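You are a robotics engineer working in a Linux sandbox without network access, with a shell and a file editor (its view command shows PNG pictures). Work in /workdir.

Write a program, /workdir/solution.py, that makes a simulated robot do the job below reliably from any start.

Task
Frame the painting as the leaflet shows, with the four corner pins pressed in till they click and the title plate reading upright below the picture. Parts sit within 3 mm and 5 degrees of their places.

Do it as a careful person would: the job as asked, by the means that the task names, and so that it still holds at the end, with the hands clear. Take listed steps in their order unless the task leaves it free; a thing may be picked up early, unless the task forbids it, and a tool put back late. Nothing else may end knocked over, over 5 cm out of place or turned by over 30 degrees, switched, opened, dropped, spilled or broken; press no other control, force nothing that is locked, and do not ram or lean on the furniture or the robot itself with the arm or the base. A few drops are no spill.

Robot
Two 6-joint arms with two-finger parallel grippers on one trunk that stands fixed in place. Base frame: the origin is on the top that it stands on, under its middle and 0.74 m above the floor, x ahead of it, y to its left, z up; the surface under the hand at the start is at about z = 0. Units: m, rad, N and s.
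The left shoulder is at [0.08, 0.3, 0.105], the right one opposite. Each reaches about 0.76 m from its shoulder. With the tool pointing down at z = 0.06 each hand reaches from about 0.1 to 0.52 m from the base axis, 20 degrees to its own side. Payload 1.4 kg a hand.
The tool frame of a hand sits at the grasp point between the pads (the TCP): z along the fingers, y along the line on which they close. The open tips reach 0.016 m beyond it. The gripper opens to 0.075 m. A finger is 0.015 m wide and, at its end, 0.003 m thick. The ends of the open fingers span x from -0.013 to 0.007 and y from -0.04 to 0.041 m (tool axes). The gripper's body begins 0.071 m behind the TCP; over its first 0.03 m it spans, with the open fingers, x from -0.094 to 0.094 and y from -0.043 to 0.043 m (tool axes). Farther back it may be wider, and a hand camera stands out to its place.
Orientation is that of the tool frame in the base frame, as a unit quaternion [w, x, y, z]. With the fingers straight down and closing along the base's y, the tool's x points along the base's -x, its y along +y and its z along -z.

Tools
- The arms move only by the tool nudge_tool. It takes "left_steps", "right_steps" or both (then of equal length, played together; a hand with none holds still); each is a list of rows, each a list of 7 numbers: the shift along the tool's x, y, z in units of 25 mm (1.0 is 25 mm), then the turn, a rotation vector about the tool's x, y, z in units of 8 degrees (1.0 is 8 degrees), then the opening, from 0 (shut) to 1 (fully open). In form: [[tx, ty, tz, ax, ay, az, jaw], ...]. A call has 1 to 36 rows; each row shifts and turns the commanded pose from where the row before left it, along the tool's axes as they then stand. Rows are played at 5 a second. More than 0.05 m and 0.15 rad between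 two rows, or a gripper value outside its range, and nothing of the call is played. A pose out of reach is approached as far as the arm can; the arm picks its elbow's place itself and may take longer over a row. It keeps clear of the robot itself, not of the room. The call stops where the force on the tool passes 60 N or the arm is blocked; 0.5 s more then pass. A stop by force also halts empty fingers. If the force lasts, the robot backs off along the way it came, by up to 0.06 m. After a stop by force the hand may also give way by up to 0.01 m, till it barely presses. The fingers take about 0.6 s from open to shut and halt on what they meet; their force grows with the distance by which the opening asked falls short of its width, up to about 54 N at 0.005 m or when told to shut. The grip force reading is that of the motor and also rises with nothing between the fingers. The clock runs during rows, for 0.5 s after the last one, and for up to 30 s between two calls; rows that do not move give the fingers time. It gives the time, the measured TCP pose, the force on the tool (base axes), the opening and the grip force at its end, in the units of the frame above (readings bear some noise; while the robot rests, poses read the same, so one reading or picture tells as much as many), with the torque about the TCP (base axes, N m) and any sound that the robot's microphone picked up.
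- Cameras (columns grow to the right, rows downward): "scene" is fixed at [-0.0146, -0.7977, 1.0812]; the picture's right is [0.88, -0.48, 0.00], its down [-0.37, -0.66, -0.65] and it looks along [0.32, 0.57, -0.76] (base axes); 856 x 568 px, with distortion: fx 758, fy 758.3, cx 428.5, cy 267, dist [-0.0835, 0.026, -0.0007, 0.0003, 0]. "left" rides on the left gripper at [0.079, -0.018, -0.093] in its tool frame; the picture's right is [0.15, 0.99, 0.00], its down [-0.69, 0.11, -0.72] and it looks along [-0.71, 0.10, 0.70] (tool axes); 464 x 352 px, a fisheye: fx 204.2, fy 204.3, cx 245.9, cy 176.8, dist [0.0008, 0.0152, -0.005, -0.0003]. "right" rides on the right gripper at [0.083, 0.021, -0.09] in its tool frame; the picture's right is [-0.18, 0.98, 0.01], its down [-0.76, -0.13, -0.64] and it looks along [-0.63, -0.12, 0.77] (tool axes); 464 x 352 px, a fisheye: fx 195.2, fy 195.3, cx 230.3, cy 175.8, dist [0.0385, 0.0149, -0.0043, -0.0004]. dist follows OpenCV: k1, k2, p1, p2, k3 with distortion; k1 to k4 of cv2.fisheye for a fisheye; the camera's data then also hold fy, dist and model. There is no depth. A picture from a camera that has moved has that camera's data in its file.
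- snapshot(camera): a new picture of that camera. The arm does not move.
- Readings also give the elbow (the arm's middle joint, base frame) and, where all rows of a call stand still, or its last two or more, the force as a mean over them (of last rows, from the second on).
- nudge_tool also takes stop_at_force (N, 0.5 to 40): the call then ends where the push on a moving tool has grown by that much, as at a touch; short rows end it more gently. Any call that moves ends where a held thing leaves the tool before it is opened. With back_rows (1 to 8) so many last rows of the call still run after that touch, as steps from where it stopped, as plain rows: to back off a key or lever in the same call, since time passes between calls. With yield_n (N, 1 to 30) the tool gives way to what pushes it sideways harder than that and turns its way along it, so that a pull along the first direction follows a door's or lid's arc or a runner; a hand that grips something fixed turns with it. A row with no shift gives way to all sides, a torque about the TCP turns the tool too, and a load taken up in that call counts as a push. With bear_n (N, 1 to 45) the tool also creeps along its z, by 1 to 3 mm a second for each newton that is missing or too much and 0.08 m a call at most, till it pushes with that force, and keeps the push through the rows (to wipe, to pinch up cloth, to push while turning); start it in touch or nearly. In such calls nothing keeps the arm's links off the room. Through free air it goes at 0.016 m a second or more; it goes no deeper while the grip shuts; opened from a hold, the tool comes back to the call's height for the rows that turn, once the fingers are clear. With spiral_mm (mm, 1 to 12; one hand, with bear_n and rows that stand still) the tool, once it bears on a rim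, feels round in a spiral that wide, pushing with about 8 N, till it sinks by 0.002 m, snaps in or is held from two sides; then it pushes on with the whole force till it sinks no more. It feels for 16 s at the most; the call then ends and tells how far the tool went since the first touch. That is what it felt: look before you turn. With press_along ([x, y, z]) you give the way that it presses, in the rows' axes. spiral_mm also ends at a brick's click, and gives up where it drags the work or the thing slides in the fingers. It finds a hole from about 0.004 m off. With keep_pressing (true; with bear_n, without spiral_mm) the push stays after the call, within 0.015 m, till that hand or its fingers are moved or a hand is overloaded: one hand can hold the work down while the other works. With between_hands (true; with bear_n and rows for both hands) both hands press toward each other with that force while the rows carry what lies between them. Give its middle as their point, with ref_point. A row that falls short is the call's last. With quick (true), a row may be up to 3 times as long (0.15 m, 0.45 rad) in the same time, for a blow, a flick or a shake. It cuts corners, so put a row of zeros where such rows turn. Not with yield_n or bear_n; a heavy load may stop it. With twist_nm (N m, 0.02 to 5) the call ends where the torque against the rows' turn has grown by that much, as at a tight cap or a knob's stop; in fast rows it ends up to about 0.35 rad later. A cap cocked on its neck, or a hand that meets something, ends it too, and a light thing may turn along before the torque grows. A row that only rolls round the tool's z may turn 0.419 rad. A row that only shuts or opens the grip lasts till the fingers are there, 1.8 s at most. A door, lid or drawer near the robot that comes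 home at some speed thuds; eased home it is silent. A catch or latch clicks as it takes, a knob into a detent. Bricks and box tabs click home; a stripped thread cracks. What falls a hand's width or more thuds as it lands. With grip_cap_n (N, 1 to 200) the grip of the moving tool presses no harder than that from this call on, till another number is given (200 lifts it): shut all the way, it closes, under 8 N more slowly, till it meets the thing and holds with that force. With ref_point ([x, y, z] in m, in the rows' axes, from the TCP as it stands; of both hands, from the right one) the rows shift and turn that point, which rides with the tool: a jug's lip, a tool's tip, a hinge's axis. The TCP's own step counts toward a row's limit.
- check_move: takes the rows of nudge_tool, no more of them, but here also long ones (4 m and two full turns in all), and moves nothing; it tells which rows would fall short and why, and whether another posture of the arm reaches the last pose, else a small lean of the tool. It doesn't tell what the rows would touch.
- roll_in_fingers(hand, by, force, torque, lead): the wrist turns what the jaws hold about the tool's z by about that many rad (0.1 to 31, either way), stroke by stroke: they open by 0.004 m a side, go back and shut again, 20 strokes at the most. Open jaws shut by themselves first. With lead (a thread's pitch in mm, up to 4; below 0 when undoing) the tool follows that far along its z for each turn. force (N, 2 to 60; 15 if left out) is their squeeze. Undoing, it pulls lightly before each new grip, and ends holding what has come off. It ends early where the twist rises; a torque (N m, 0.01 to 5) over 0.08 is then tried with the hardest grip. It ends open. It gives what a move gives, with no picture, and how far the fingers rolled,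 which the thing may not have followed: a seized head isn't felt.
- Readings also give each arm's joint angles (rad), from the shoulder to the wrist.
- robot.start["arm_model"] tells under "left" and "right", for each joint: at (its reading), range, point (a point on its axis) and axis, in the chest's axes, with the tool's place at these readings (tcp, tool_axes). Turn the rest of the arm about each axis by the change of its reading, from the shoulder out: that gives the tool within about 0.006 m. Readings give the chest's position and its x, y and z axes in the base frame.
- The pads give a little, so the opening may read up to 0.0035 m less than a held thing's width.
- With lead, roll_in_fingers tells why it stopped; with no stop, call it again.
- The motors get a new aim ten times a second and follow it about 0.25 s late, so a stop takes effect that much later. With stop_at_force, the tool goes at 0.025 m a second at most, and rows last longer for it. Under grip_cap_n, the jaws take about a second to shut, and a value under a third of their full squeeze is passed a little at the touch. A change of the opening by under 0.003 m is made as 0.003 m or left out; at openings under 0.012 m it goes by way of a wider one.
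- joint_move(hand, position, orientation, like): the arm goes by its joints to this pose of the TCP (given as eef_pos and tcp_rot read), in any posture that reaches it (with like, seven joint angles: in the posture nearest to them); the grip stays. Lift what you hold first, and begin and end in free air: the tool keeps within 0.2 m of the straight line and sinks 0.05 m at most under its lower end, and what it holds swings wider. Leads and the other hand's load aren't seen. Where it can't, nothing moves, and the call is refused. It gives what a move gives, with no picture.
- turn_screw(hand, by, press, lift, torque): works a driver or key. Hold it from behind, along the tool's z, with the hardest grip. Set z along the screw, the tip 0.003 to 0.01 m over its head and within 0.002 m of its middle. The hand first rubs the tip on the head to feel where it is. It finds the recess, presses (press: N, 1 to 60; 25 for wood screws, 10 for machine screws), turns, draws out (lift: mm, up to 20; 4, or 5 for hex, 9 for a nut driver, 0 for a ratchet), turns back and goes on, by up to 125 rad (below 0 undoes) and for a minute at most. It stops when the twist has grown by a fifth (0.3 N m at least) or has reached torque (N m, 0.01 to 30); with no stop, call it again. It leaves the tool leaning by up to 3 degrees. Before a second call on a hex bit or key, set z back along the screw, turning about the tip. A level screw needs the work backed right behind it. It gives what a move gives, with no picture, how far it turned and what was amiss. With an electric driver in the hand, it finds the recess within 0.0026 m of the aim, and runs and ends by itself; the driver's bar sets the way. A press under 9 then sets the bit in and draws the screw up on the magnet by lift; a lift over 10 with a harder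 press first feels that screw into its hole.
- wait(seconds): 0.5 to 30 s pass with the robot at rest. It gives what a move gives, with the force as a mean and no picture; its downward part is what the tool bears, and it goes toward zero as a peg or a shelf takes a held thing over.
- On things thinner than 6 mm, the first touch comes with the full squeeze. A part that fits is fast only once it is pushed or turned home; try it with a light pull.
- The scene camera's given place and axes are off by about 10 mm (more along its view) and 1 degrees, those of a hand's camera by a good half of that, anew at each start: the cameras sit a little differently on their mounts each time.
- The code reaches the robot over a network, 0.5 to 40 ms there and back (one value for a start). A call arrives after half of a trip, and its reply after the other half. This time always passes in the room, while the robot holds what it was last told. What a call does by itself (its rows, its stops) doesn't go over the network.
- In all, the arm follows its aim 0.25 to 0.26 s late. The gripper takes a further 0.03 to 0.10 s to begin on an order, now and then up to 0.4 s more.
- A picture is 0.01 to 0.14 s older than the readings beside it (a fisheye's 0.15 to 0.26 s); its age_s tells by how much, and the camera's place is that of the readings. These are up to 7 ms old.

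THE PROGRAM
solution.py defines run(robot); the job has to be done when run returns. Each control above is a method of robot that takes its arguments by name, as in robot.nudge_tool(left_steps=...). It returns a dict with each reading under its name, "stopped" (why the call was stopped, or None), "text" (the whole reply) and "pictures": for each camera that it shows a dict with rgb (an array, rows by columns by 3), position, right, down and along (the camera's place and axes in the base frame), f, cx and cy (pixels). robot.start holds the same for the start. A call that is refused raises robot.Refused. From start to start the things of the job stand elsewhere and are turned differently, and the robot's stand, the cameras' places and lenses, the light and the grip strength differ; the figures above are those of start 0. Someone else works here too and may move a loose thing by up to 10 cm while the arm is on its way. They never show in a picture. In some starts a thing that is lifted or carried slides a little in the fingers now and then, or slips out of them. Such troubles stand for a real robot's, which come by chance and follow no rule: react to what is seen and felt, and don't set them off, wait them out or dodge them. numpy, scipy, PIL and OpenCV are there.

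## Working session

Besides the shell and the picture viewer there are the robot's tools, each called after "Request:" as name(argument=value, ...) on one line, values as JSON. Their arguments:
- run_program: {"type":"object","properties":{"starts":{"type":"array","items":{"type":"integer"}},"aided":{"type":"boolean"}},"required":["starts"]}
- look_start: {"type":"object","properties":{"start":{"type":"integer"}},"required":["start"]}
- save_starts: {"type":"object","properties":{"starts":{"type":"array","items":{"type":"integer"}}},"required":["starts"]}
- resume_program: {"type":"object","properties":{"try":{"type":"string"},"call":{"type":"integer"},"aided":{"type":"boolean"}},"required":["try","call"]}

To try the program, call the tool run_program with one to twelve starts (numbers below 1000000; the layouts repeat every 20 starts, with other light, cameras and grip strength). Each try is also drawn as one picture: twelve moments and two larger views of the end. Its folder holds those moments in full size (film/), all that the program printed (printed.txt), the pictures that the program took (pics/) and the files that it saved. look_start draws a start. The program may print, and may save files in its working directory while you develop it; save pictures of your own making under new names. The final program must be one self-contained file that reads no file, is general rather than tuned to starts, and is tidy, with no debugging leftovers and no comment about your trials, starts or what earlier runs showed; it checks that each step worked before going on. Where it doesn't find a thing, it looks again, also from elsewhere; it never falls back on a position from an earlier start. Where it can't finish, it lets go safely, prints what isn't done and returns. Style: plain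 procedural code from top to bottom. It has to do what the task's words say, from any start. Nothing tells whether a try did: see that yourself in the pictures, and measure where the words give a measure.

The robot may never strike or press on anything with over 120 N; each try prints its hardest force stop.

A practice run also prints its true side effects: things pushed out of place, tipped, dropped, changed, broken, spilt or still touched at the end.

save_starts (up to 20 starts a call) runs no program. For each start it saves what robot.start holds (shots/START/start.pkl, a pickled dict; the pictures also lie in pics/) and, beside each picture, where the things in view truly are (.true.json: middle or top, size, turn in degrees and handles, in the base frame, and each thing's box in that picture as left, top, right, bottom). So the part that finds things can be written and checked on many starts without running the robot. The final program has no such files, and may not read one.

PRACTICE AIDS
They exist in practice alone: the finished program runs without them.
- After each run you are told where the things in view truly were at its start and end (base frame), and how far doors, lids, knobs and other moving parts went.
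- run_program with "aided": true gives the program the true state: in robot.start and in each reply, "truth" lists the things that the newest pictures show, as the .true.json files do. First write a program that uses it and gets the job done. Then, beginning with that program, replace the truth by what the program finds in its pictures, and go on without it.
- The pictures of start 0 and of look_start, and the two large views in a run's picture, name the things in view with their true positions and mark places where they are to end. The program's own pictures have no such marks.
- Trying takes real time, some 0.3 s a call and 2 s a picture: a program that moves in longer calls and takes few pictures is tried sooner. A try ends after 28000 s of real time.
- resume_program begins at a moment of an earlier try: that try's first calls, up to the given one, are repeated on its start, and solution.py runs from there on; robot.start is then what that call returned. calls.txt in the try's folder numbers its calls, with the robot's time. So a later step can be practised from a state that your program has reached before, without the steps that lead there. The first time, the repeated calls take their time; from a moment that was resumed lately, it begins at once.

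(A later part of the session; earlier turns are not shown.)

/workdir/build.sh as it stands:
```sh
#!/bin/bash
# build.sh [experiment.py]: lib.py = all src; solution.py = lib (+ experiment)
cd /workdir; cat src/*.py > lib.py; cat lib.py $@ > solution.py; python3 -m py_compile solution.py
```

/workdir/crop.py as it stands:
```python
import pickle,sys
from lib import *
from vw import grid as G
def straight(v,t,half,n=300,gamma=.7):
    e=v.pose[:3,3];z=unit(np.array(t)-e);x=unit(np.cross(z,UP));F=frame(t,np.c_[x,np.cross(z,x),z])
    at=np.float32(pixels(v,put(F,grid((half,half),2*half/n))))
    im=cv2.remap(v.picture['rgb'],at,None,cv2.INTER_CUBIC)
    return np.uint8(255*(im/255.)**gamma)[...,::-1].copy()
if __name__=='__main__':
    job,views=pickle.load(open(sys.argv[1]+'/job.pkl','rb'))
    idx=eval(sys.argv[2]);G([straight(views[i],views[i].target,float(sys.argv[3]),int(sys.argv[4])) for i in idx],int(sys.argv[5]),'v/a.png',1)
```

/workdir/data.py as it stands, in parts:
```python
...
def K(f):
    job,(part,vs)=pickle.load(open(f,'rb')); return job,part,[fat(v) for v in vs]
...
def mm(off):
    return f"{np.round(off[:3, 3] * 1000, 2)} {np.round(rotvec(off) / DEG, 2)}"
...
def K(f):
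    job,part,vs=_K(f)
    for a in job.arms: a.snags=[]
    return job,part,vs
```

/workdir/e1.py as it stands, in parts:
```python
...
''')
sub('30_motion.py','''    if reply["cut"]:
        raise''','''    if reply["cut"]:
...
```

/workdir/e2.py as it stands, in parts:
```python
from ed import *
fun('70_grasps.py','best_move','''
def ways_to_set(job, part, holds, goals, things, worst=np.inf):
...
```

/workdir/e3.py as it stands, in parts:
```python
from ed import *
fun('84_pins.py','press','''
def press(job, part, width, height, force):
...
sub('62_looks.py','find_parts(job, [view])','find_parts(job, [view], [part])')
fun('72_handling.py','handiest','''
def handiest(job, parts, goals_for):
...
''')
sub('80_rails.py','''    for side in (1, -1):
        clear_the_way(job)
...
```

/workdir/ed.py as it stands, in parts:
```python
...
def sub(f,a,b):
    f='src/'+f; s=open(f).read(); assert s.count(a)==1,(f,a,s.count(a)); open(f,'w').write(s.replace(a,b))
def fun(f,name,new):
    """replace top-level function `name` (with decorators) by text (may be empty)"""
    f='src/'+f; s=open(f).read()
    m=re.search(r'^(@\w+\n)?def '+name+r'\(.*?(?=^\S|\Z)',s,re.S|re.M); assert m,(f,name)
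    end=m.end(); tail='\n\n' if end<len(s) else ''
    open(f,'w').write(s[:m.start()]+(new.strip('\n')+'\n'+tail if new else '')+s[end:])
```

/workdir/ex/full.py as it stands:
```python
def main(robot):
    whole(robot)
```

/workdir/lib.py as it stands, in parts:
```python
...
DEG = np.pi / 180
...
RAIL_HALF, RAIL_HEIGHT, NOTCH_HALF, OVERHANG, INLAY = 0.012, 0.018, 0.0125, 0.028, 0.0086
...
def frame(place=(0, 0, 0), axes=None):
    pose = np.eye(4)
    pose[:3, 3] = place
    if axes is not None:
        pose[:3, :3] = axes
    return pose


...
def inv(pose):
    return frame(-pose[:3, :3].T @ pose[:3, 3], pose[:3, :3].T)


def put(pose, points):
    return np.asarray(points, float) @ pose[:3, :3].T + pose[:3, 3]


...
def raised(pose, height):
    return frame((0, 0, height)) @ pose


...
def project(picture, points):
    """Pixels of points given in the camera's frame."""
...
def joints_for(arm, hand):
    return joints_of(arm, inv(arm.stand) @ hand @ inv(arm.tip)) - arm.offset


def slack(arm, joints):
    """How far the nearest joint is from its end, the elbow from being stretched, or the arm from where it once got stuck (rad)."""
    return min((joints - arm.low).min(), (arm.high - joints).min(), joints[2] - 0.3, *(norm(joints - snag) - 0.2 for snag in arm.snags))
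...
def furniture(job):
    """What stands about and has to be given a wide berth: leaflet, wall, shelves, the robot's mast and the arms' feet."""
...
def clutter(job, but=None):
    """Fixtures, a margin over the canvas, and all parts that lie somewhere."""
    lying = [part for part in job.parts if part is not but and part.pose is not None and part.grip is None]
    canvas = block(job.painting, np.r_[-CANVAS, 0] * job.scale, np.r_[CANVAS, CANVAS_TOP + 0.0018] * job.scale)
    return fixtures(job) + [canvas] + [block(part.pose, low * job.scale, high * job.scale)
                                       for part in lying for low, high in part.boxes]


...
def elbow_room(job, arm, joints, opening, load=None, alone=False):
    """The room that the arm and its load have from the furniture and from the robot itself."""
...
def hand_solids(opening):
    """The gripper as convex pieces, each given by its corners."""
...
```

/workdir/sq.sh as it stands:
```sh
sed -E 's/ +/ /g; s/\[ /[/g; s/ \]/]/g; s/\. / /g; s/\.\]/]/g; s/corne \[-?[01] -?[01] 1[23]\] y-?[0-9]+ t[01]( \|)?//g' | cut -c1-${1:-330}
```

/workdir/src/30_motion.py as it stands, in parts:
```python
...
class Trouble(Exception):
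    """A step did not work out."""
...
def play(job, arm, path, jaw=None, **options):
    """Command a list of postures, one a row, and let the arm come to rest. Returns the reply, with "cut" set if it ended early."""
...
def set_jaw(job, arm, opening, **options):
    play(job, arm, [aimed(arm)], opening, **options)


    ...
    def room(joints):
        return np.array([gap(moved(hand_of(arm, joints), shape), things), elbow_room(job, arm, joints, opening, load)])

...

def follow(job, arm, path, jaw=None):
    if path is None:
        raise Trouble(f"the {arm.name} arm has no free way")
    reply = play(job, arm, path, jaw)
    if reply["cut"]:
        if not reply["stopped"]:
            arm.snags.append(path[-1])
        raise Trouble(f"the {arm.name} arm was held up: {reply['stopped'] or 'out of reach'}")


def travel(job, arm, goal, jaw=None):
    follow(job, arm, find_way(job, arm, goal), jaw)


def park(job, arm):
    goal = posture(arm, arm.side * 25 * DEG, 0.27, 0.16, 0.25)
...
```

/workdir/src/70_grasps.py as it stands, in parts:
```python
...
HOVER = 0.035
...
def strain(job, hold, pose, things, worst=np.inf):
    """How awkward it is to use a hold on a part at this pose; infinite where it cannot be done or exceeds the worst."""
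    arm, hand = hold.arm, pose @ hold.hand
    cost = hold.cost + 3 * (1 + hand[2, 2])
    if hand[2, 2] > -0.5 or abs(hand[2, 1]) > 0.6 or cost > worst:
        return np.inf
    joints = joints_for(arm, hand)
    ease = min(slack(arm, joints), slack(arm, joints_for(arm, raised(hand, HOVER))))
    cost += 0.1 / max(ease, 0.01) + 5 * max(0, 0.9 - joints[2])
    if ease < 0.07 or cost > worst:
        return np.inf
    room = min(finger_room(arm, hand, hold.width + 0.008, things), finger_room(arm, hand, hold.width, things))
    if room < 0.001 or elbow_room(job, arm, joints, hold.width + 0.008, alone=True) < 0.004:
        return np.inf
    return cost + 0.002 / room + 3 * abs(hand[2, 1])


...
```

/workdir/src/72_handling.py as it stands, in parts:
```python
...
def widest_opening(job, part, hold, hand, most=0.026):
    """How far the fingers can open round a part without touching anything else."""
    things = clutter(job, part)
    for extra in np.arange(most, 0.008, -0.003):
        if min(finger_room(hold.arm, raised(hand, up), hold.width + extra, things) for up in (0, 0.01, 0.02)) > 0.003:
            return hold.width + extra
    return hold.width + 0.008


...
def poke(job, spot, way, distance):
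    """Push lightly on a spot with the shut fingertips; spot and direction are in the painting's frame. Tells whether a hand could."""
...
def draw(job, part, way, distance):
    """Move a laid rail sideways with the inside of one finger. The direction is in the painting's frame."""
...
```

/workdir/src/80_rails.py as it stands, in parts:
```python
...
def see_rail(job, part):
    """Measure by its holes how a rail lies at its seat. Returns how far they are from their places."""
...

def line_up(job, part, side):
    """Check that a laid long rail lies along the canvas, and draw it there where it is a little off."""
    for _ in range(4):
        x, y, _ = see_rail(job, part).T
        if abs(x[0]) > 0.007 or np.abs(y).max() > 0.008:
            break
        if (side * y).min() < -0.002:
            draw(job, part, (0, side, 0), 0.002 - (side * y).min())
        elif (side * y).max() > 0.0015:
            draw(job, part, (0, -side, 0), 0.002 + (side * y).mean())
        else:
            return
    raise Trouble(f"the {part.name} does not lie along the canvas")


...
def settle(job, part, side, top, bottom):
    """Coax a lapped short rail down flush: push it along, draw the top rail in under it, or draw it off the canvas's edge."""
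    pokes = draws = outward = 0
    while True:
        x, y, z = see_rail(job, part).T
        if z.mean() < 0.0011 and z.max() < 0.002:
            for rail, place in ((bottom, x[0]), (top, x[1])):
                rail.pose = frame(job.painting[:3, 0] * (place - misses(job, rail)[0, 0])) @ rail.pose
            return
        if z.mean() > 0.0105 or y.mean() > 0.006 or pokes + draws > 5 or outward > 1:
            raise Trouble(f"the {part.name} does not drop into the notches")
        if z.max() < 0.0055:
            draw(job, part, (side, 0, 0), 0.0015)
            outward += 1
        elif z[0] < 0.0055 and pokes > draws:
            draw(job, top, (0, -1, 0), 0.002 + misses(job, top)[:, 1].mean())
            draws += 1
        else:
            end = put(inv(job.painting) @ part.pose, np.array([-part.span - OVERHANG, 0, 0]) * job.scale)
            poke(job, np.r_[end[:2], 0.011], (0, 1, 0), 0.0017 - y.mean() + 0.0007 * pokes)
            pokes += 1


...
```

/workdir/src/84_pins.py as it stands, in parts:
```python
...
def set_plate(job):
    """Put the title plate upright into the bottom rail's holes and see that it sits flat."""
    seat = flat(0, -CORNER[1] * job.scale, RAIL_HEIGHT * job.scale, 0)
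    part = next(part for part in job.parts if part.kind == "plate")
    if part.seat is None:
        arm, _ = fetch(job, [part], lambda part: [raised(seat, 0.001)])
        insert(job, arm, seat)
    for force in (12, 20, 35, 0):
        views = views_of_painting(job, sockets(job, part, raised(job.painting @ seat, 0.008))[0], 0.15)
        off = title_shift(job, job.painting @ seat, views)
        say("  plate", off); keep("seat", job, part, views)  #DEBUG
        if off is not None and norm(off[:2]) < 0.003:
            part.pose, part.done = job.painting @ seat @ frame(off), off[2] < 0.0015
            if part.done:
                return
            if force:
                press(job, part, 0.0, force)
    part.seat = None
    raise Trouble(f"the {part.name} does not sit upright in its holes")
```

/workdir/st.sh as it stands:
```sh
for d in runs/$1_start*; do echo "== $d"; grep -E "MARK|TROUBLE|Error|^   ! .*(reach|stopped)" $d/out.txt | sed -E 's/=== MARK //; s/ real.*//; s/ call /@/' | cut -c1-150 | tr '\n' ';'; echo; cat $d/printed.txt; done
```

```bash
cd /workdir && cat > e5.py <<'E'
from ed import *
sub('84_pins.py',"off[2] < 0.0015","off[2] < 0.002")
fun('30_motion.py','follow','''
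def follow(job, arm, path, jaw=None):
    """Go along a path. The fingers close on the way, or open at its end as far as there is room."""
    if path is None:
        raise Trouble(f"the {arm.name} arm has no free way")
    jaw = arm.jaw if jaw is None else jaw
    reply = play(job, arm, path, min(jaw, arm.jaw))
    if reply["cut"]:
        if not reply["stopped"]:
            arm.snags.append(path[-1])
        raise Trouble(f"the {arm.name} arm was held up: {reply['stopped'] or 'out of reach'}")
    for opening in np.arange(jaw, arm.jaw + 0.003, -0.01):
        if elbow_room(job, arm, arm.joints, opening, alone=True) > 0:
            return set_jaw(job, arm, opening)
''')
sub('70_grasps.py','''    joints = joints_for(arm, hand)
    ease = min(slack(arm, joints), slack(arm, joints_for(arm, raised(hand, HOVER))))
''','''    joints, above = joints_for(arm, hand), joints_for(arm, raised(hand, HOVER))
    ease = min(slack(arm, joints), slack(arm, above))
''')
sub('70_grasps.py',"if room < 0.001 or elbow_room(job, arm, joints, hold.width + 0.008, alone=True) < 0.004:","if room < 0.001 or any(elbow_room(job, arm, posture, hold.width + 0.008, alone=True) < 0.004 for posture in (joints, above)):")
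sub('70_grasps.py',"for posture in (joints, above)","for each in (joints, above)")
sub('70_grasps.py',"arm, posture, hold.width","arm, each, hold.width")
sub('72_handling.py','''    things = clutter(job, part)
    for extra in''','''    things = clutter(job, part) + furniture(job)
    for extra in''')
sub('80_rails.py','''def line_up(job, part, side):''','''def push_along(job, part, way, distance):
    """Push a laid rail lengthwise by its end. The direction is in the painting's frame."""
    ends = put(inv(job.painting) @ part.pose, np.outer((-1, 1), (part.span + OVERHANG, 0, 0)) * job.scale)
    poke(job, np.r_[ends[np.argmin(ends @ way), :2], 0.011], way, distance)


def line_up(job, part, side):''')
fun('80_rails.py','line_up','''
def line_up(job, part, side, lapped):
    """Check that a laid long rail lies along the canvas, and draw or push it there where it is a little off and not yet lapped."""
    for attempt in range(7):
        x, y, _ = see_rail(job, part).T
        if abs(x[0]) > 0.016 or np.abs(y).max() > 0.008:
            break
        if abs(x[0]) > (0.006 if lapped else 0.0017 + 0.0005 * attempt):
            push_along(job, part, (-np.sign(x[0]), 0, 0), abs(x[0]) + 0.0008)
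        elif (side * y).min() < -0.002:
            draw(job, part, (0, side, 0), 0.002 - (side * y).min())
        elif (side * y).max() > (0.0025 if lapped else 0.0015):
            draw(job, part, (0, -side, 0), 0.002 + (side * y).mean())
        else:
            return
    raise Trouble(f"the {part.name} does not lie along the canvas")
''')
sub('80_rails.py','''            end = put(inv(job.painting) @ part.pose, np.array([-part.span - OVERHANG, 0, 0]) * job.scale)
            poke(job, np.r_[end[:2], 0.011], (0, 1, 0), 0.0017 - y.mean() + 0.0007 * pokes)
''','''            push_along(job, part, (0, 1, 0), 0.0017 - y.mean() + 0.0007 * pokes)
''')
sub('80_rails.py',"line_up(job, part, side)\n        part.done","line_up(job, part, side, any(rail.done for rail in short_rails))\n        part.done")
E
python3 e5.py; ./build.sh; sed -n '/call 314/,/call 495/p' runs/049_start33/out.txt | grep -v "^plan" | grep -v "opening\|in hand" | bash sq.sh | head -40;  sed -n '/MARK sort_long/,/call 243/p' runs/049_start2[25]/out.txt | grep -E "see|T paint|poke|draw" | bash sq.sh
```

```text
=== MARK build_frame call 314 t 651.1 real 591 cpu 64
clear short rail 2.425284352192545
take short rail left score 0.87 [-0.02 2.21 0.84] [-2.64 0.61 -0.04] cost 2.4 [0.14 0.02 -0.99]
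 see long rail True [[10.0, -0.4, -0.2], [10.0, -0.5, 0.0]]
 T paint [1 -1 -2] drill [4 -1 9] y-1 t0 | long [11 1 9] y0 t0 | short [8 -2 9] y-2 t0
TROUBLE the long rail does not lie along the canvas
=== MARK build_frame call 338 t 718.0 real 657 cpu 86
clear short rail 2.3507555288244175
take short rail right score 0.77 [1.17 1.11 -0.87] [3.2 0.82 -0.4] cost 2.4 [-0.01 -0.06 -1]
take long rail right score 0.76 [0.57 0.53 -0.24] [-0.15 0.03 -0.27] cost 5.4 [0.04 0.31 -0.95]
 see long rail True [[-1.3, -1.4, -0.3], [-1.3, -0.8, -0.1]]
 T paint [-0 0 -1] drill [5 0 9] y0 t0 | long [-1 0 9] y0 t0
 see long rail True [[4.5, -0.2, -0.2], [4.5, -0.0, -0.2]]
 T paint [2 3 -1] drill [5 0 9] y0 t0 | long [-1 0 9] y0 t0
take short rail right score 0.86 [-3.31 -2.17 0.55] [-0.01 0 0.07] cost 2.9 [0.03 0.15 -0.99]
 lowered [10.3 -12 17.4] 1.0 swept [-4.7 -10.4 17.4] -0.78 down [-4.8 -13.7 7.8] 0.53 back [3.1 -11.7 8.3] -0.1 see short rail True [[2.9, -12.8, 8.3], [4.7, -12.8, 8.2]]
 T paint [0 2 -1] drill [3 -0 9] y0 t0 | long [5 2 9] y0 t0 | short [4 -12 17] y-1 t0
 poke right [0.04 0.17 -0.98] [0.25 0.95 0.17] [1.1 -0.2 -1.6] [-3.95 -2.45 -0.25]
 see short rail True [[2.5, 0.3, -1.1], [4.3, 0.3, -0.8]]
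 T paint [-2 4 -0] drill [3 -0 9] y0 t0 | long [5 2 9] y0 t0 | short [4 2 9] y-1 t0
take short rail left score 0.9 [0.17 -1.04 -0.14] [0.05 -0.01 0.49] cost 3.0 [0 0.16 -0.99]
 lowered [-3.8 -11.8 17.3] 1.01 swept [7.2 -10 17.3] -0.9 down [8.8 -15.4 10.8] 4.57 back [-2.6 -14.1 10.5] 3.5 see short rail True [[-0.5, -14.9, 7.0], [-0.8, -14.9, 7.2]]
 T paint [-0 2 -1] drill [1 -1 9] y0 t0 | long [-2 1 9] y0 t0 | short [-2 -16 17] y0 t0 | short [1 1 9] y0 t0
 poke left [-0.09 0.15 -0.98] [-0.49 0.85 0.17] [-1.9 -0.3 0.6] [-4.56 1.41 0.6]
 see short rail True [[-0.9, 0.5, -0.7], [-0.7, 0.5, -0.9]]
 T paint [-3 -1 -1] drill [-1 0 9] y0 t0 | long [-1 1 9] y0 t0 | short [-2 1 9] y0 t0 | short [-0 1 9] y0 t0
=== MARK build_frame call 495 t 1047.0 real 955 cpu 119
 see long rail True [[-0.5, -0.5, -0.2], [-0.5, -0.5, -0.1]]
 see long rail True [[-4.1, 0.2, -0.1], [-4.1, -0.7, -0.2]]
 lowered [6.1 -11.6 16.3] 1.98 swept [-6.8 -10.2 16.8] -0.55 down [-7.7 -9.6 10.8] 5.44 back [0.9 -10.2 10.3] 3.47 see short rail True [[0.1, -11.0, 7.6], [2.1, -11.0, 8.0]]
 poke right [0.09 0.15 -0.98] [0.49 0.85 0.17] [1.9 -0.2 -0.3] [-3.17 -2.25 -0.37]
 see short rail True [[0.9, 0.5, -0.2], [1.6, 0.5, -0.4]]
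 lowered [-5.1 -11.4 17.8] 0.78 swept [4.7 -9.2 16.6] -0.23 down [5.5 -11.4 12.9] -1.6 back [-1.3 -11.7 12.5] -2.57 see short rail True [[-1.0, -10.1, 8.1], [0.1, -10.1, 7.7]]
 poke left [-0.09 0.15 -0.98] [-0.49 0.85 0.17] [0.7 -0.4 1] [-3.11 2.55 -0.22]
 see short rail True [[-0.6, 0.6, -0.4], [0.4, 0.6, -0.4]]
 see long rail True [[2.0, -0.8, -0.2], [2.0, -0.5, -0.3]]
 see long rail True [[6.8, 0.1, -0.3], [6.8, -1.2, -0.2]]
 lowered [12.9 -12.5 18.2] 1.03 swept [-0.8 -10.3 18] -0.29 down [-2.2 -13.8 8.9] 0.3 back [2.8 -12.4 8.4] -1.3 see short rail True [[-1.3, -13.1, 7.9], [3.9, -13.2, 7.9]]
 poke right [0.09 0.15 -0.98] [0.49 0.85 0.17] [-0.5 -0.3 -1.3] [-2.87 -1.71 -0.64]
 see short rail True [[-0.4, 0.4, -0.2], [4.4, 0.4, -0.4]]
 lowered [-6.9 -12.1 17.6] 0.39 swept [7.1 -9.8 16.4] 0.5 down [8.2 -10.2 14.1] -1.74 back [-0.7 -10.8 13] -1.39 see short rail True [[1.1, -10.3, 8.0], [-1.1, -10.4, 8.0]]
 poke left [0 0 -1] [-0.26 0.97 0] [1.1 1.1 -0.4] [-2.85 2.58 -0.77]
 see short rail True [[0.4, 0.0, -0.4], [-0.8, 0.0, -0.8]]
```

```bash
cd /workdir && ./build.sh ex/common.py ex/full.py
```

```text
(no output)
```

Request:
run_program(starts=[40,39,35,23], aided=true)

```text
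start 40: the program ran to its end; ended at 3053 s after 1240 calls; force stops 0; side effects: none; picture: runs/051_start40/film.png
truly, at the start (base frame, m): drilled frame rail middle [0.421, 0.211, 0.012], turned -171.0 degrees; long frame rail middle [0.326, 0.29, 0.012], turned 3.0 degrees; short frame rail middle [0.409, -0.163, 0.012], turned -178.0 degrees; short frame rail middle [0.238, -0.249, 0.012], turned -175.0 degrees; title plate middle [0.514, 0.188, 0.011], turned 154.0 degrees; corner pin middle [0.607, -0.214, 0.008], turned -179.0 degrees; corner pin middle [0.333, -0.391, 0.008], turned -36.0 degrees; corner pin middle [0.561, -0.347, 0.012], turned -5.0 degrees; corner pin middle [0.474, -0.374, 0.008], turned 55.0 degrees; mounted painting middle [0.403, 0.045, 0.01], turned -88.0 degrees; framing board middle [0.403, 0.046, 0.016], turned -88.0 degrees; framing leaflet middle [0.672, 0.054, 0.132], turned -89.0 degrees
truly, at the end (base frame, m): drilled frame rail middle [0.306, 0.042, 0.021], turned 92.0 degrees; long frame rail middle [0.5, 0.048, 0.021], turned 92.0 degrees; short frame rail middle [0.407, -0.08, 0.021], turned -178.0 degrees; short frame rail middle [0.399, 0.171, 0.021], turned 2.0 degrees; title plate middle [0.198, -0.148, 0.007], turned 152.0 degrees; corner pin middle [0.302, 0.168, 0.024], turned 22.0 degrees; corner pin middle [0.718, -0.305, 0.008], turned 46.0 degrees; corner pin middle [0.496, 0.174, 0.023], turned 170.0 degrees; mounted painting middle [0.403, 0.045, 0.01], turned -88.0 degrees
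Stopped because no camera can get near the corner pin. Not in place: title plate, corner pin, corner pin.

start 39: the program ran to its end; ended at 1720 s after 828 calls; force stops 0; side effects: none; picture: runs/051_start39/film.png
truly, at the start (base frame, m): drilled frame rail middle [0.216, 0.16, 0.008], turned -174.0 degrees; long frame rail middle [0.351, 0.268, 0.008], turned 5.0 degrees; short frame rail middle [0.462, -0.272, 0.008], turned 89.0 degrees; short frame rail middle [0.497, -0.441, 0.008], turned -174.0 degrees; title plate middle [0.319, 0.374, 0.007], turned -118.0 degrees; corner pin middle [0.175, -0.148, 0.007], turned -120.0 degrees; corner pin middle [0.318, -0.23, 0.007], turned 156.0 degrees; corner pin middle [0.171, -0.463, 0.007], turned 125.0 degrees; corner pin middle [0.413, -0.212, 0.007], turned -25.0 degrees; framing board middle [0.309, -0.033, 0.012], turned -86.0 degrees; mounted painting middle [0.309, -0.033, 0.005], turned -86.0 degrees; framing leaflet middle [0.572, -0.015, 0.122], turned -86.0 degrees
truly, at the end (base frame, m): drilled frame rail middle [0.206, -0.037, 0.017], turned 94.0 degrees; long frame rail middle [0.411, -0.024, 0.017], turned -86.0 degrees; short frame rail middle [0.317, -0.162, 0.016], turned 4.0 degrees; short frame rail middle [0.3, 0.102, 0.017], turned 4.0 degrees; title plate middle [0.205, -0.037, 0.026], turned -86.0 degrees; corner pin middle [0.215, -0.17, 0.019], turned -76.0 degrees; corner pin middle [0.402, 0.108, 0.02], turned 113.0 degrees; corner pin middle [0.419, -0.156, 0.02], turned -127.0 degrees; corner pin middle [0.197, 0.095, 0.021], turned -63.0 degrees; framing board middle [0.309, -0.033, 0.012], turned -86.0 degrees; mounted painting middle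 [0.308, -0.031, 0.005], turned -86.0 degrees; book middle [0.47, 0.794, 0.241], turned -86.0 degrees

start 35: the program ran to its end; ended at 3026 s after 1315 calls; force stops 0; side effects: none; picture: runs/051_start35/film.png
truly, at the start (base frame, m): drilled frame rail middle [0.502, 0.576, 0.008], turned -5.0 degrees; long frame rail middle [0.429, 0.517, 0.008], turned 176.0 degrees; short frame rail middle [0.398, 0.076, 0.008], turned 171.0 degrees; short frame rail middle [0.219, -0.121, 0.007], turned 142.0 degrees; title plate middle [0.432, 0.476, 0.008], turned 3.0 degrees; corner pin middle [0.524, 0.116, 0.008], turned 173.0 degrees; corner pin middle [0.557, 0.047, 0.008], turned 5.0 degrees; corner pin middle [0.429, -0.117, 0.008], turned -152.0 degrees; corner pin middle [0.24, 0.098, 0.008], turned -139.0 degrees; mounted painting middle [0.412, 0.297, 0.006], turned -94.0 degrees; framing board middle [0.412, 0.297, 0.012], turned -94.0 degrees
truly, at the end (base frame, m): drilled frame rail middle [0.312, 0.335, 0.017], turned 80.0 degrees; long frame rail middle [0.506, 0.301, 0.017], turned 80.0 degrees; short frame rail middle [0.387, 0.192, 0.017], turned 170.0 degrees; short frame rail middle [0.431, 0.444, 0.017], turned 170.0 degrees; title plate middle [0.221, 0.459, 0.004], turned 48.0 degrees; corner pin middle [0.29, 0.21, 0.02], turned -89.0 degrees; corner pin middle [0.334, 0.46, 0.02], turned 175.0 degrees; corner pin middle [0.428, -0.086, 0.008], turned 86.0 degrees; corner pin middle [0.528, 0.426, 0.02], turned 152.0 degrees; mounted painting middle [0.409, 0.318, 0.006], turned -100.0 degrees; framing board middle [0.412, 0.297, 0.012], turned -94.0 degrees; framing leaflet middle [0.675, 0.276, 0.124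], turned -94.0 degrees
Stopped because the corner pin lies where no hand can get at it. Not in place: title plate, corner pin.

start 23: the program ran to its end; ended at 2600 s after 1184 calls; force stops 0; side effects: none; picture: runs/051_start23/film.png
truly, at the start (base frame, m): drilled frame rail middle [0.359, 0.25, 0.008], turned 2.0 degrees; long frame rail middle [0.472, 0.341, 0.008], turned -3.0 degrees; short frame rail middle [0.378, -0.168, 0.008], turned -177.0 degrees; short frame rail middle [0.56, -0.376, 0.004], turned 84.0 degrees; title plate middle [0.441, 0.424, 0.007], turned -17.0 degrees; corner pin middle [0.41, -0.263, 0.007], turned 6.0 degrees; corner pin middle [0.427, -0.352, 0.007], turned -157.0 degrees; corner pin middle [0.295, -0.404, 0.003], turned 112.0 degrees; corner pin middle [0.285, -0.231, 0.007], turned 15.0 degrees; mounted painting middle [0.369, 0.036, 0.005], turned -87.0 degrees; framing board middle [0.369, 0.036, 0.011], turned -87.0 degrees; framing leaflet middle [0.63, 0.066, 0.12], turned -88.0 degrees
truly, at the end (base frame, m): drilled frame rail middle [0.266, 0.031, 0.016], turned -89.0 degrees; long frame rail middle [0.456, 0.036, 0.016], turned -89.0 degrees; short frame rail middle [0.364, -0.089, 0.016], turned -178.0 degrees; short frame rail middle [0.359, 0.157, 0.016], turned 2.0 degrees; title plate middle [0.266, 0.031, 0.025], turned -89.0 degrees; corner pin middle [0.454, 0.159, 0.019], turned 102.0 degrees; corner pin middle [0.459, -0.087, 0.019], turned 81.0 degrees; corner pin middle [0.263, 0.155, 0.019], turned -127.0 degrees; corner pin middle [0.269, -0.091, 0.019], turned 82.0 degrees; mounted painting middle [0.361, 0.034, 0.005], turned -89.0 degrees; framing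 board middle [0.362, 0.034, 0.011], turned -88.0 degrees
```

```bash
cd /workdir; bash st.sh 051
```

```text
== runs/051_start23
calibrate@47 t 95.1;find_all@73 t 177.2;clear_the_way@73 t 177.2;sort_long_rails@77 t 201.5;TROUBLE the short rail could not be picked up;build_frame@350 t 826.5;TROUBLE the short rail could not be picked up;build_frame@504 t 1198.2;build_frame@589 t 1395.2;set_pin@646 t 1515.0;set_pin@791 t 1810.7;set_pin@890 t 1995.8;TROUBLE a corner pin is not in its hole;set_pin@1041 t 2325.4;set_pin@1113 t 2463.7;set_plate@1181 t 2592.3;withdraw@1184 t 2600.2;
== runs/051_start35
calibrate@43 t 83.9;find_all@65 t 136.4;clear_the_way@83 t 201.1;sort_long_rails@88 t 214.3;TROUBLE the long rail does not lie as it should;build_frame@202 t 421.2;   ! 474 {} stopped in row 3 (left hand): the held thing left the tool; the commanded pose is now the measured one;TROUBLE the corner pin slipped out of the fingers;build_frame@476 t 1185.8;TROUBLE the corner pin lies where no hand can get at it;build_frame@566 t 1406.5;TROUBLE the corner pin lies where no hand can get at it;build_frame@568 t 1417.4;build_frame@887 t 2197.8;set_pin@1032 t 2467.4;set_pin@1114 t 2621.3;set_pin@1218 t 2799.8;TROUBLE the corner pin lies where no hand can get at it;set_pin@1254 t 2880.2;TROUBLE the corner pin lies where no hand can get at it;set_pin@1267 t 2910.6;TROUBLE the corner pin lies where no hand can get at it;set_pin@1269 t 2917.9;TROUBLE the corner pin lies where no hand can get at it;set_pin@1271 t 2922.6;TROUBLE the corner pin lies where no hand can get at it;set_pin@1273 t 2927.4;TROUBLE the corner pin lies where no hand can get at it;set_pin@1275 t 2931.4;TROUBLE the corner pin lies where no hand can get at it;set_pin@1277 t 2940.2;TROUBLE the corner pin lies where no hand can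 get at it;set_pin@1310 t 3014.7;TROUBLE the corner pin lies where no hand can get at it;set_pin@1312 t 3018.2;withdraw@1315 t 3025.6;
Stopped because the corner pin lies where no hand can get at it. Not in place: title plate, corner pin.
== runs/051_start39
calibrate@43 t 84.6;find_all@66 t 142.8;clear_the_way@124 t 313.0;sort_long_rails@130 t 331.7;TROUBLE the short rail does not drop into the notches;build_frame@307 t 693.6;build_frame@412 t 906.2;set_pin@470 t 1016.4;TROUBLE the corner pin lies where no hand can get at it;set_pin@474 t 1030.9;set_pin@550 t 1180.8;set_pin@626 t 1327.3;set_pin@708 t 1476.6;set_plate@825 t 1713.1;withdraw@828 t 1720.3;
== runs/051_start40
calibrate@43 t 83.2;find_all@66 t 142.6;   ! 79 {} stopped in row 10 (left hand): the held thing left the tool; the commanded pose is now the measured one;TROUBLE the long rail slipped out of the fingers;clear_the_way@81 t 197.1;clear_the_way@161 t 398.9;sort_long_rails@189 t 477.2;TROUBLE the short rail does not lie as it should;build_frame@373 t 918.8;build_frame@538 t 1353.1;TROUBLE the corner pin could not be picked up;set_pin@674 t 1692.1;TROUBLE the corner pin could not be picked up;set_pin@810 t 2055.1;set_pin@955 t 2298.3;set_pin@1060 t 2513.3;TROUBLE the corner pin could not be picked up;set_pin@1204 t 2872.7;TROUBLE no camera can get near the corner pin;set_pin@1218 t 2918.9;TROUBLE no camera can get near the corner pin;set_pin@1218 t 2918.9;TROUBLE no camera can get near the corner pin;set_pin@1218 t 2918.9;TROUBLE no camera can get near the corner pin;set_pin@1238 t 3020.3;TROUBLE no camera can get near the corner pin;set_pin@1238 t 3020.3;TROUBLE no camera can get near the corner pin;set_pin@1238 t 3020.3;TROUBLE no camera can get near the corner pin;set_pin@1238 t 3020.3;TROUBLE no camera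 can get near the corner pin;set_pin@1238 t 3020.3;withdraw@1240 t 3052.6;
Stopped because no camera can get near the corner pin. Not in place: title plate, corner pin, corner pin.
```

```bash
cd /workdir && sed -n '/call 538/,/call 955/p' runs/051_start40/out.txt | bash sq.sh 200 | head -90
```

```text
=== MARK build_frame call 538 t 1353.1 real 1077 cpu 270
plan corner pin [0.413 0.141 -0.001] (6.6, True)
take corner pin right score 0.91 [2.49 0.76 2.04] [0.28 0.18 -0.39] cost 6.6 [0.25 0.57 -0.78]
 opening 0.0 0.0154 [-1.09 -1.83 1.04] [0.58 -0.04 0.24]
plan corner pin [0.405 0.148 -0.001] (5.5, False)
take corner pin right score 0.9 [0.66 2.11 0.37] [-0.4 -0.04 -0.79] cost 5.5 [0.45 0.07 -0.89]
 opening 0.0044 0.0154 [0.26 0.5 0.07] [-0.04 0.35 0.29]
plan corner pin [0.406 0.152 -0.001] (5.5, False)
take corner pin right score 0.9 [1.61 -0.36 0.23] [0.13 -0.07 0.25] cost 5.5 [0.45 0.05 -0.89]
 opening 0.0 0.0154 [1.91 0.09 -0.24] [-0.01 0.63 0.06]
plan corner pin [0.432 -0.09 -0.005] (5.0, False)
take corner pin right score 0.92 [1.22 2.19 0.29] [-0 0.07 -0.16] cost 5.0 [0 -0 -1]
 opening 0.0 0.0154 [-2.42 -0.44 2.14] [-0 -0.38 0.14]
plan corner pin [0.427 -0.089 -0.005] (7.1, True)
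take corner pin right score 0.85 [2.06 1.26 1.15] [1.28 -0.41 1.28] cost 7.1 [0.67 -0.29 -0.68]
 opening 0.0 0.0154 [0.78 -0.07 -0.21] [-0.09 -0.21 -0.52]
plan corner pin [0.429 -0.083 -0.003] (5.0, True)
take corner pin right score 0.85 [3.69 2.57 1.45] [1.06 -0.03 1.05] cost 5.0 [0.49 -0.52 -0.7]
 opening 0.0 0.0154 [0.21 -0.07 0.28] [-0.03 0.29 -0.2]
plan corner pin [0.426 0.059 -0.004] (5.2, False)
take corner pin right score 0.91 [2.23 1.25 0.35] [0.13 -0.07 0.81] cost 5.2 [0.13 -0.09 -0.99]
 opening 0.0 0.0154 [-0.23 -0.13 2.68] [0 0.47 0.57]
plan corner pin [0.43 0.055 -0.005] (5.1, False)
take corner pin right score 0.91 [-1.28 0.15 0.21] [-0.15 0.1 -0.93] cost 5.1 [0.13 -0.09 -0.99]
 opening 0.0 0.0154 [1.26 -0.99 4.16] [0.36 0.45 -0.39]
plan corner pin [0.429 0.059 -0.005] (5.2, False)
take corner pin right score 0.9 [1.4 0.35 0.28] [0.26 0.04 1.6] cost 5.2 [0.13 -0.09 -0.99]
 opening 0.0 0.0154 [-0.26 -0.59 5.24] [0.3 0.24 -0.17]
plan corner pin [0.263 0.193 -0.005] (6.3, False)
take corner pin right score 0.92 [0.84 1.79 0.71] [0.02 0.08 -0.1] cost 6.3 [0.25 0.16 -0.95]
 opening 0.0 0.0154 [-0.94 -4.78 2.04] [1.15 0.26 -0.01]
TROUBLE the corner pin could not be picked up
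=== MARK set_pin call 674 t 1692.1 real 1314 cpu 371
plan corner pin [0.436 0.053 -0.005] (5.3, False)
take corner pin right score 0.91 [0.66 1.82 0.1] [0.14 0.11 0.89] cost 5.3 [0.13 -0.09 -0.99]
 opening 0.0 0.0154 [1.17 -1.77 4.82] [0.45 0.75 0.37]
plan corner pin [0.428 0.058 -0.005] (5.2, False)
take corner pin right score 0.91 [0.77 2.55 0.25] [-0.11 -0.02 -0.7] cost 5.2 [0.13 -0.09 -0.99]
 opening 0.0 0.0154 [-0.37 0.4 2.23] [0.35 0.32 0.31]
plan corner pin [0.432 0.056 -0.004] (4.9, False)
take corner pin right score 0.91 [0.13 2.74 0.16] [-0.09 0.07 -0.6] cost 4.9 [0.13 -0.08 -0.99]
 opening 0.0 0.0154 [1.18 -0.07 3.91] [0.38 0.48 -0.29]
plan corner pin [0.406 0.158 -0.001] (5.5, False)
take corner pin right score 0.9 [2.24 4.48 0.6] [-0.27 -0.03 -0.52] cost 5.5 [0.42 0.18 -0.89]
 opening 0.0 0.0154 [1.51 -0.37 1.64] [-0.26 0.31 0.18]
plan corner pin [0.4 0.164 -0.001] (5.5, False)
take corner pin right score 0.9 [2.47 0.04 0.32] [0.34 -0.13 0.67] cost 5.5 [0.43 0.14 -0.89]
 opening 0.0 0.0154 [1.63 0.27 -0.48] [-0.22 0.72 -0.07]
plan corner pin [0.406 0.173 -0.005] (5.7, False)
take corner pin right score 0.87 [1.01 -1.39 0.15] [0.73 -0.03 1.43] cost 5.7 [0.44 0.12 -0.89]
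 opening 0.0 0.0154 [3.2 1.75 1.9] [-0.68 0.65 -0.01]
 not at its place corner pin 0.11
plan corner pin [0.259 0.27 -0.004] (9.5, False)
take corner pin right score 0.92 [2.82 0.84 -2.34] [-0.03 -0 -0.48] cost 9.5 [0.71 0.01 -0.71]
 opening 0.0 0.0335 [-1.15 -0.69 -0.88] [-0.01 0.37 0.09]
 not at its place corner pin 0.6
plan corner pin [0.272 0.276 -0.005] (9.8, False)
take corner pin right score 0.91 [2 2.29 -1.29] [0.56 -0 0.61] cost 9.8 [0.69 0.15 -0.71]
 opening 0.0 0.0335 [3.6 -0.15 0.51] [-0.27 0.83 0.25]
 not at its place corner pin 0.17
plan corner pin [0.43 -0.072 -0.005] (5.0, False)
take corner pin right score 0.91 [1.26 2.31 0.24] [-0 0.04 -0.13] cost 5.0 [0 -0 -1]
 opening 0.0 0.0154 [-1.39 0.51 2.4] [0.2 0.25 0.4]
TROUBLE the corner pin could not be picked up
=== MARK set_pin call 810 t 2055.1 real 1585 cpu 494
plan corner pin [0.434 -0.074 -0.005] (5.7, True)
take corner pin right score 0.86 [3.22 2.34 1.66] [0.55 0.1 0.55] cost 5.7 [0.56 -0.42 -0.71]
 opening 0.0144 0.0154 [1.13 -0.59 1.48] [-0.21 0.26 -0.12]
 in hand 0.74 [0.69 0.29 0.6] [0 0.2 0.02] 0.0144
 view right False [] [0 3 17] view left False [[1.8, 3.2, 0.5]] [-15 -8 7] view left True [] [-2 -21 14] view left True [[-2.9, -0.4, 2.0]] [-1 -19 15] sight 0.94 [-4.08 0.22 30.4] [-0.47 3.57 -0.04] 
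 dip 6 [-0.6 -0.2 2.2] 0.6 1 ->[-1.2 -0.1 2.3] 3[-1 0.2 2.3] 4[-1.7 -1.1 0.9] 5[-2 -1.3 0.4] 4[-1.7 -1 0.4] 5[-1.7 -0.2 -0] 7 T paint [-0 -5 -5] corne [-3 1 34] y26 t5
 view right False [] [1 3 17] view left True [[-2.4, -0.9, 1.3]] [-1 -19 14] view left False [[-0.8, -1.5, 2.5]] [-9 -5 9] sight 0.9 [-1.35 0.91 28.02] [-0.26 0.93 0.44] change [-1.5 -0.29 2.29] [0.15
 dip 8 [0.3 0.5 1.4] 0.4 2 ->[-0 0.8 -0.6] 2[-1.2 -0.9 -1.4] 3[-1.3 -0.5 -1.1] 4[-2 -1.1 -1.6] 5[-2.7 -0.7 -2.1] 6 T paint [-0 -5 -5] corne [-3 2 34] y26 t5
 view right False [] [1 3 17] view left True [[-2.5, -2.1, 0.4]] [-1 -20 12] sight 0.91 [1.91 1.08 27.45] [0.03 4.89 0.62] change [-3.33 0.68 -1.28] [0.05 2.01 0.05]
 dip 7 [0.3 0.1 1.5] 0.1 0 ->[0.3 0.1 -0.9] 1[-0.6 -0.4 -1.2] 3[-1.3 -0.3 -1.7] 4[-1.8 -1.1 -2] 5 T paint [-0 -5 -5] corne [-5 -1 34] y24 t7
 view right False [] [0 2 17] view left True [[-2.5, -2.6, 1.1]] [2 -17 11] sight 0.92 [-0.58 0.08 29.17] [0.42 -2.92 0.49] change [0.52 -0.01 -0.26] [0.06 -4.39 0.11]
 dip 6 [0.2 0.6 2.1] 1.0 0 ->[-0.7 1.6 0.8] 1[-1 0.4 -1.8] 2[-0 0.8 -5.3] 1[-0.7 0 -5.9] 2[-1.1 -0.1 -8.4] 3[-1.1 -0 -9] 4 T paint [-0 -5 -5] corne [-4 -0 27] y23 t8
 T paint [-0 -5 -5] corne [-3 -0 22] y30 t9
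 press left 0.87 [-1.43 -2.05 9.56] [7.63 -5.34 0] [0 0 -1] 0.0144[1 0 -1] 5[2 0 -3] 12[2 -1 -5] 19[2 -2 -8] 19[2 -2 -12] 20[2 -1 -16] 22[2 -3 -18] 26[2 -4 -20] 30 T paint [-1 -1 -2] corne [-1 -0 19] 
 seat corner pin 0.93 [0.52 -0.03 4.58] [0.15 1.08 -0.01]
 press left 0.87 [-0.04 0.57 3.9] [-2.93 -1.44 29.96] [0 0 -1] 0.0[-1 0 -2] 4[-2 1 -4] 12[-3 2 -5] 21 ! 950 {'heard': 'snap'} None
[-3 1 -11] 15 T paint [0 -3 -3] corne [-2 2 12] y20 t1
=== MARK set_pin call 955 t 2298.3 real 1880 cpu 520
```

View /workdir/runs/051_start40/film.png

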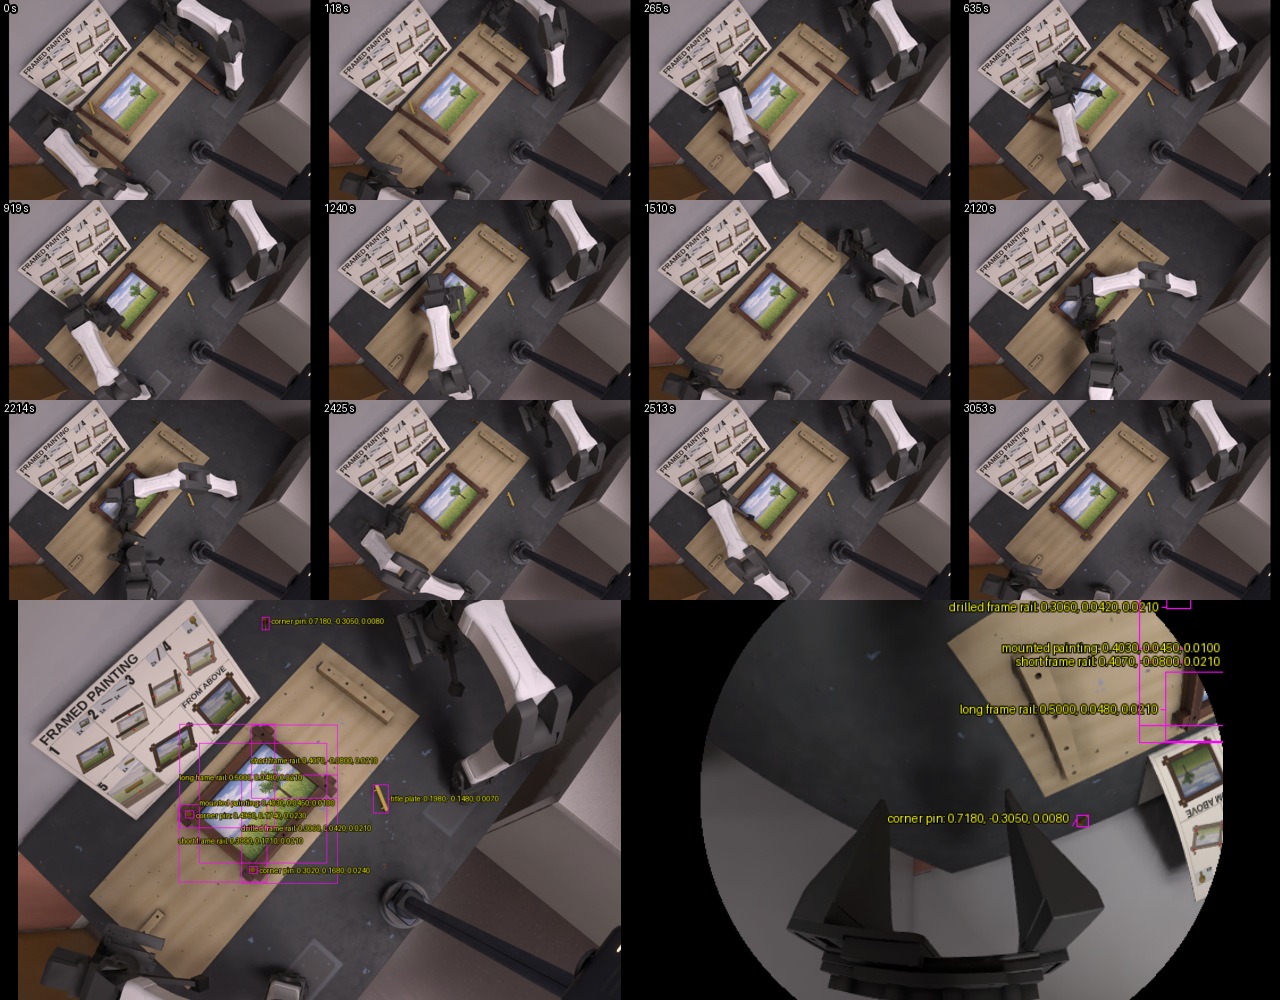

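```bash
cd /workdir; cat > t48.py <<'E'
from data import *
import sys
rows=[]
for d in sys.argv[1:]:
  for name in ('left','right'):
    for f in sorted(glob.glob(f'runs/{d}/k*again.pkl')):
        job,part,vs=K(f); v=vs[0]
        if v.arm.name==name and v.arm.opening>.07: break
    arm=v.arm; im=np.uint8(255*(v.picture['rgb']/255.)**.5)[...,::-1].copy(); im=cv2.resize(im,None,fx=2,fy=2,interpolation=cv2.INTER_CUBIC)
    for col,M in (((0,255,0),arm.mount),((0,0,255),inv(arm.tip)@arm.stated_mount)):
      for s in hand_solids(arm.opening)[4:]:
        for q in project(v.picture,put(inv(M),s)): cv2.circle(im,np.int32(np.round((q+.5)*2-.5)),1,col,-1)
    print(d,name,mm(inv(arm.stated_mount)@arm.tip@arm.mount),(arm.offset/DEG).round(1),round(job.scale,3),np.sqrt((job.misfit**2).mean(0)).round(1),len(job.misfit))
    rows.append(im[330:704,130:830])
cv2.imwrite('v/a.png',np.vstack([np.hstack(rows[i:i+2]) for i in range(0,len(rows),2)]))
E
python3 t48.py 051_start40 051_start39 051_start35
```

```text
051_start40 left [-2.42 -3.16 -0.86] [-0.47 -0.1   0.2 ] [-0.   0.6  0.3 -0.9  0.  -1.6] 0.949 [0.9 1.1 0.8 1.  0.5 1. ] 13
051_start40 right [1.03 4.87 0.14] [0.27 0.23 0.11] [ 0.2 -0.3 -0.2  0.5 -1.1 -1. ] 0.949 [0.9 1.1 0.8 1.  0.5 1. ] 13
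051_start39 left [-5.49  3.73 -8.46] [0.12 0.05 0.18] [ 0.   0.1 -0.2  2.1 -0.1  3.1] 1.001 [0.4 0.6 0.5 0.5 0.7 0.5] 16
051_start39 right [ 5.19  7.32 -8.48] [ 0.02  0.13 -0.22] [ 0.3 -0.1 -0.3  1.  -1.7  0.3] 1.001 [0.4 0.6 0.5 0.5 0.7 0.5] 16
051_start35 left [-0.43 -1.65  6.82] [-0.71  0.22  0.38] [-0.   0.4 -0.1  3.6 -0.5 -0.5] 0.964 [0.5 0.5 0.7 0.7 0.6 0.4] 15
051_start35 right [ 0.15  3.61 -3.63] [-0.55 -0.22 -0.31] [ 0.3 -0.1 -0.1  1.8 -1.1  1.4] 0.964 [0.5 0.5 0.7 0.7 0.6 0.4] 15
```

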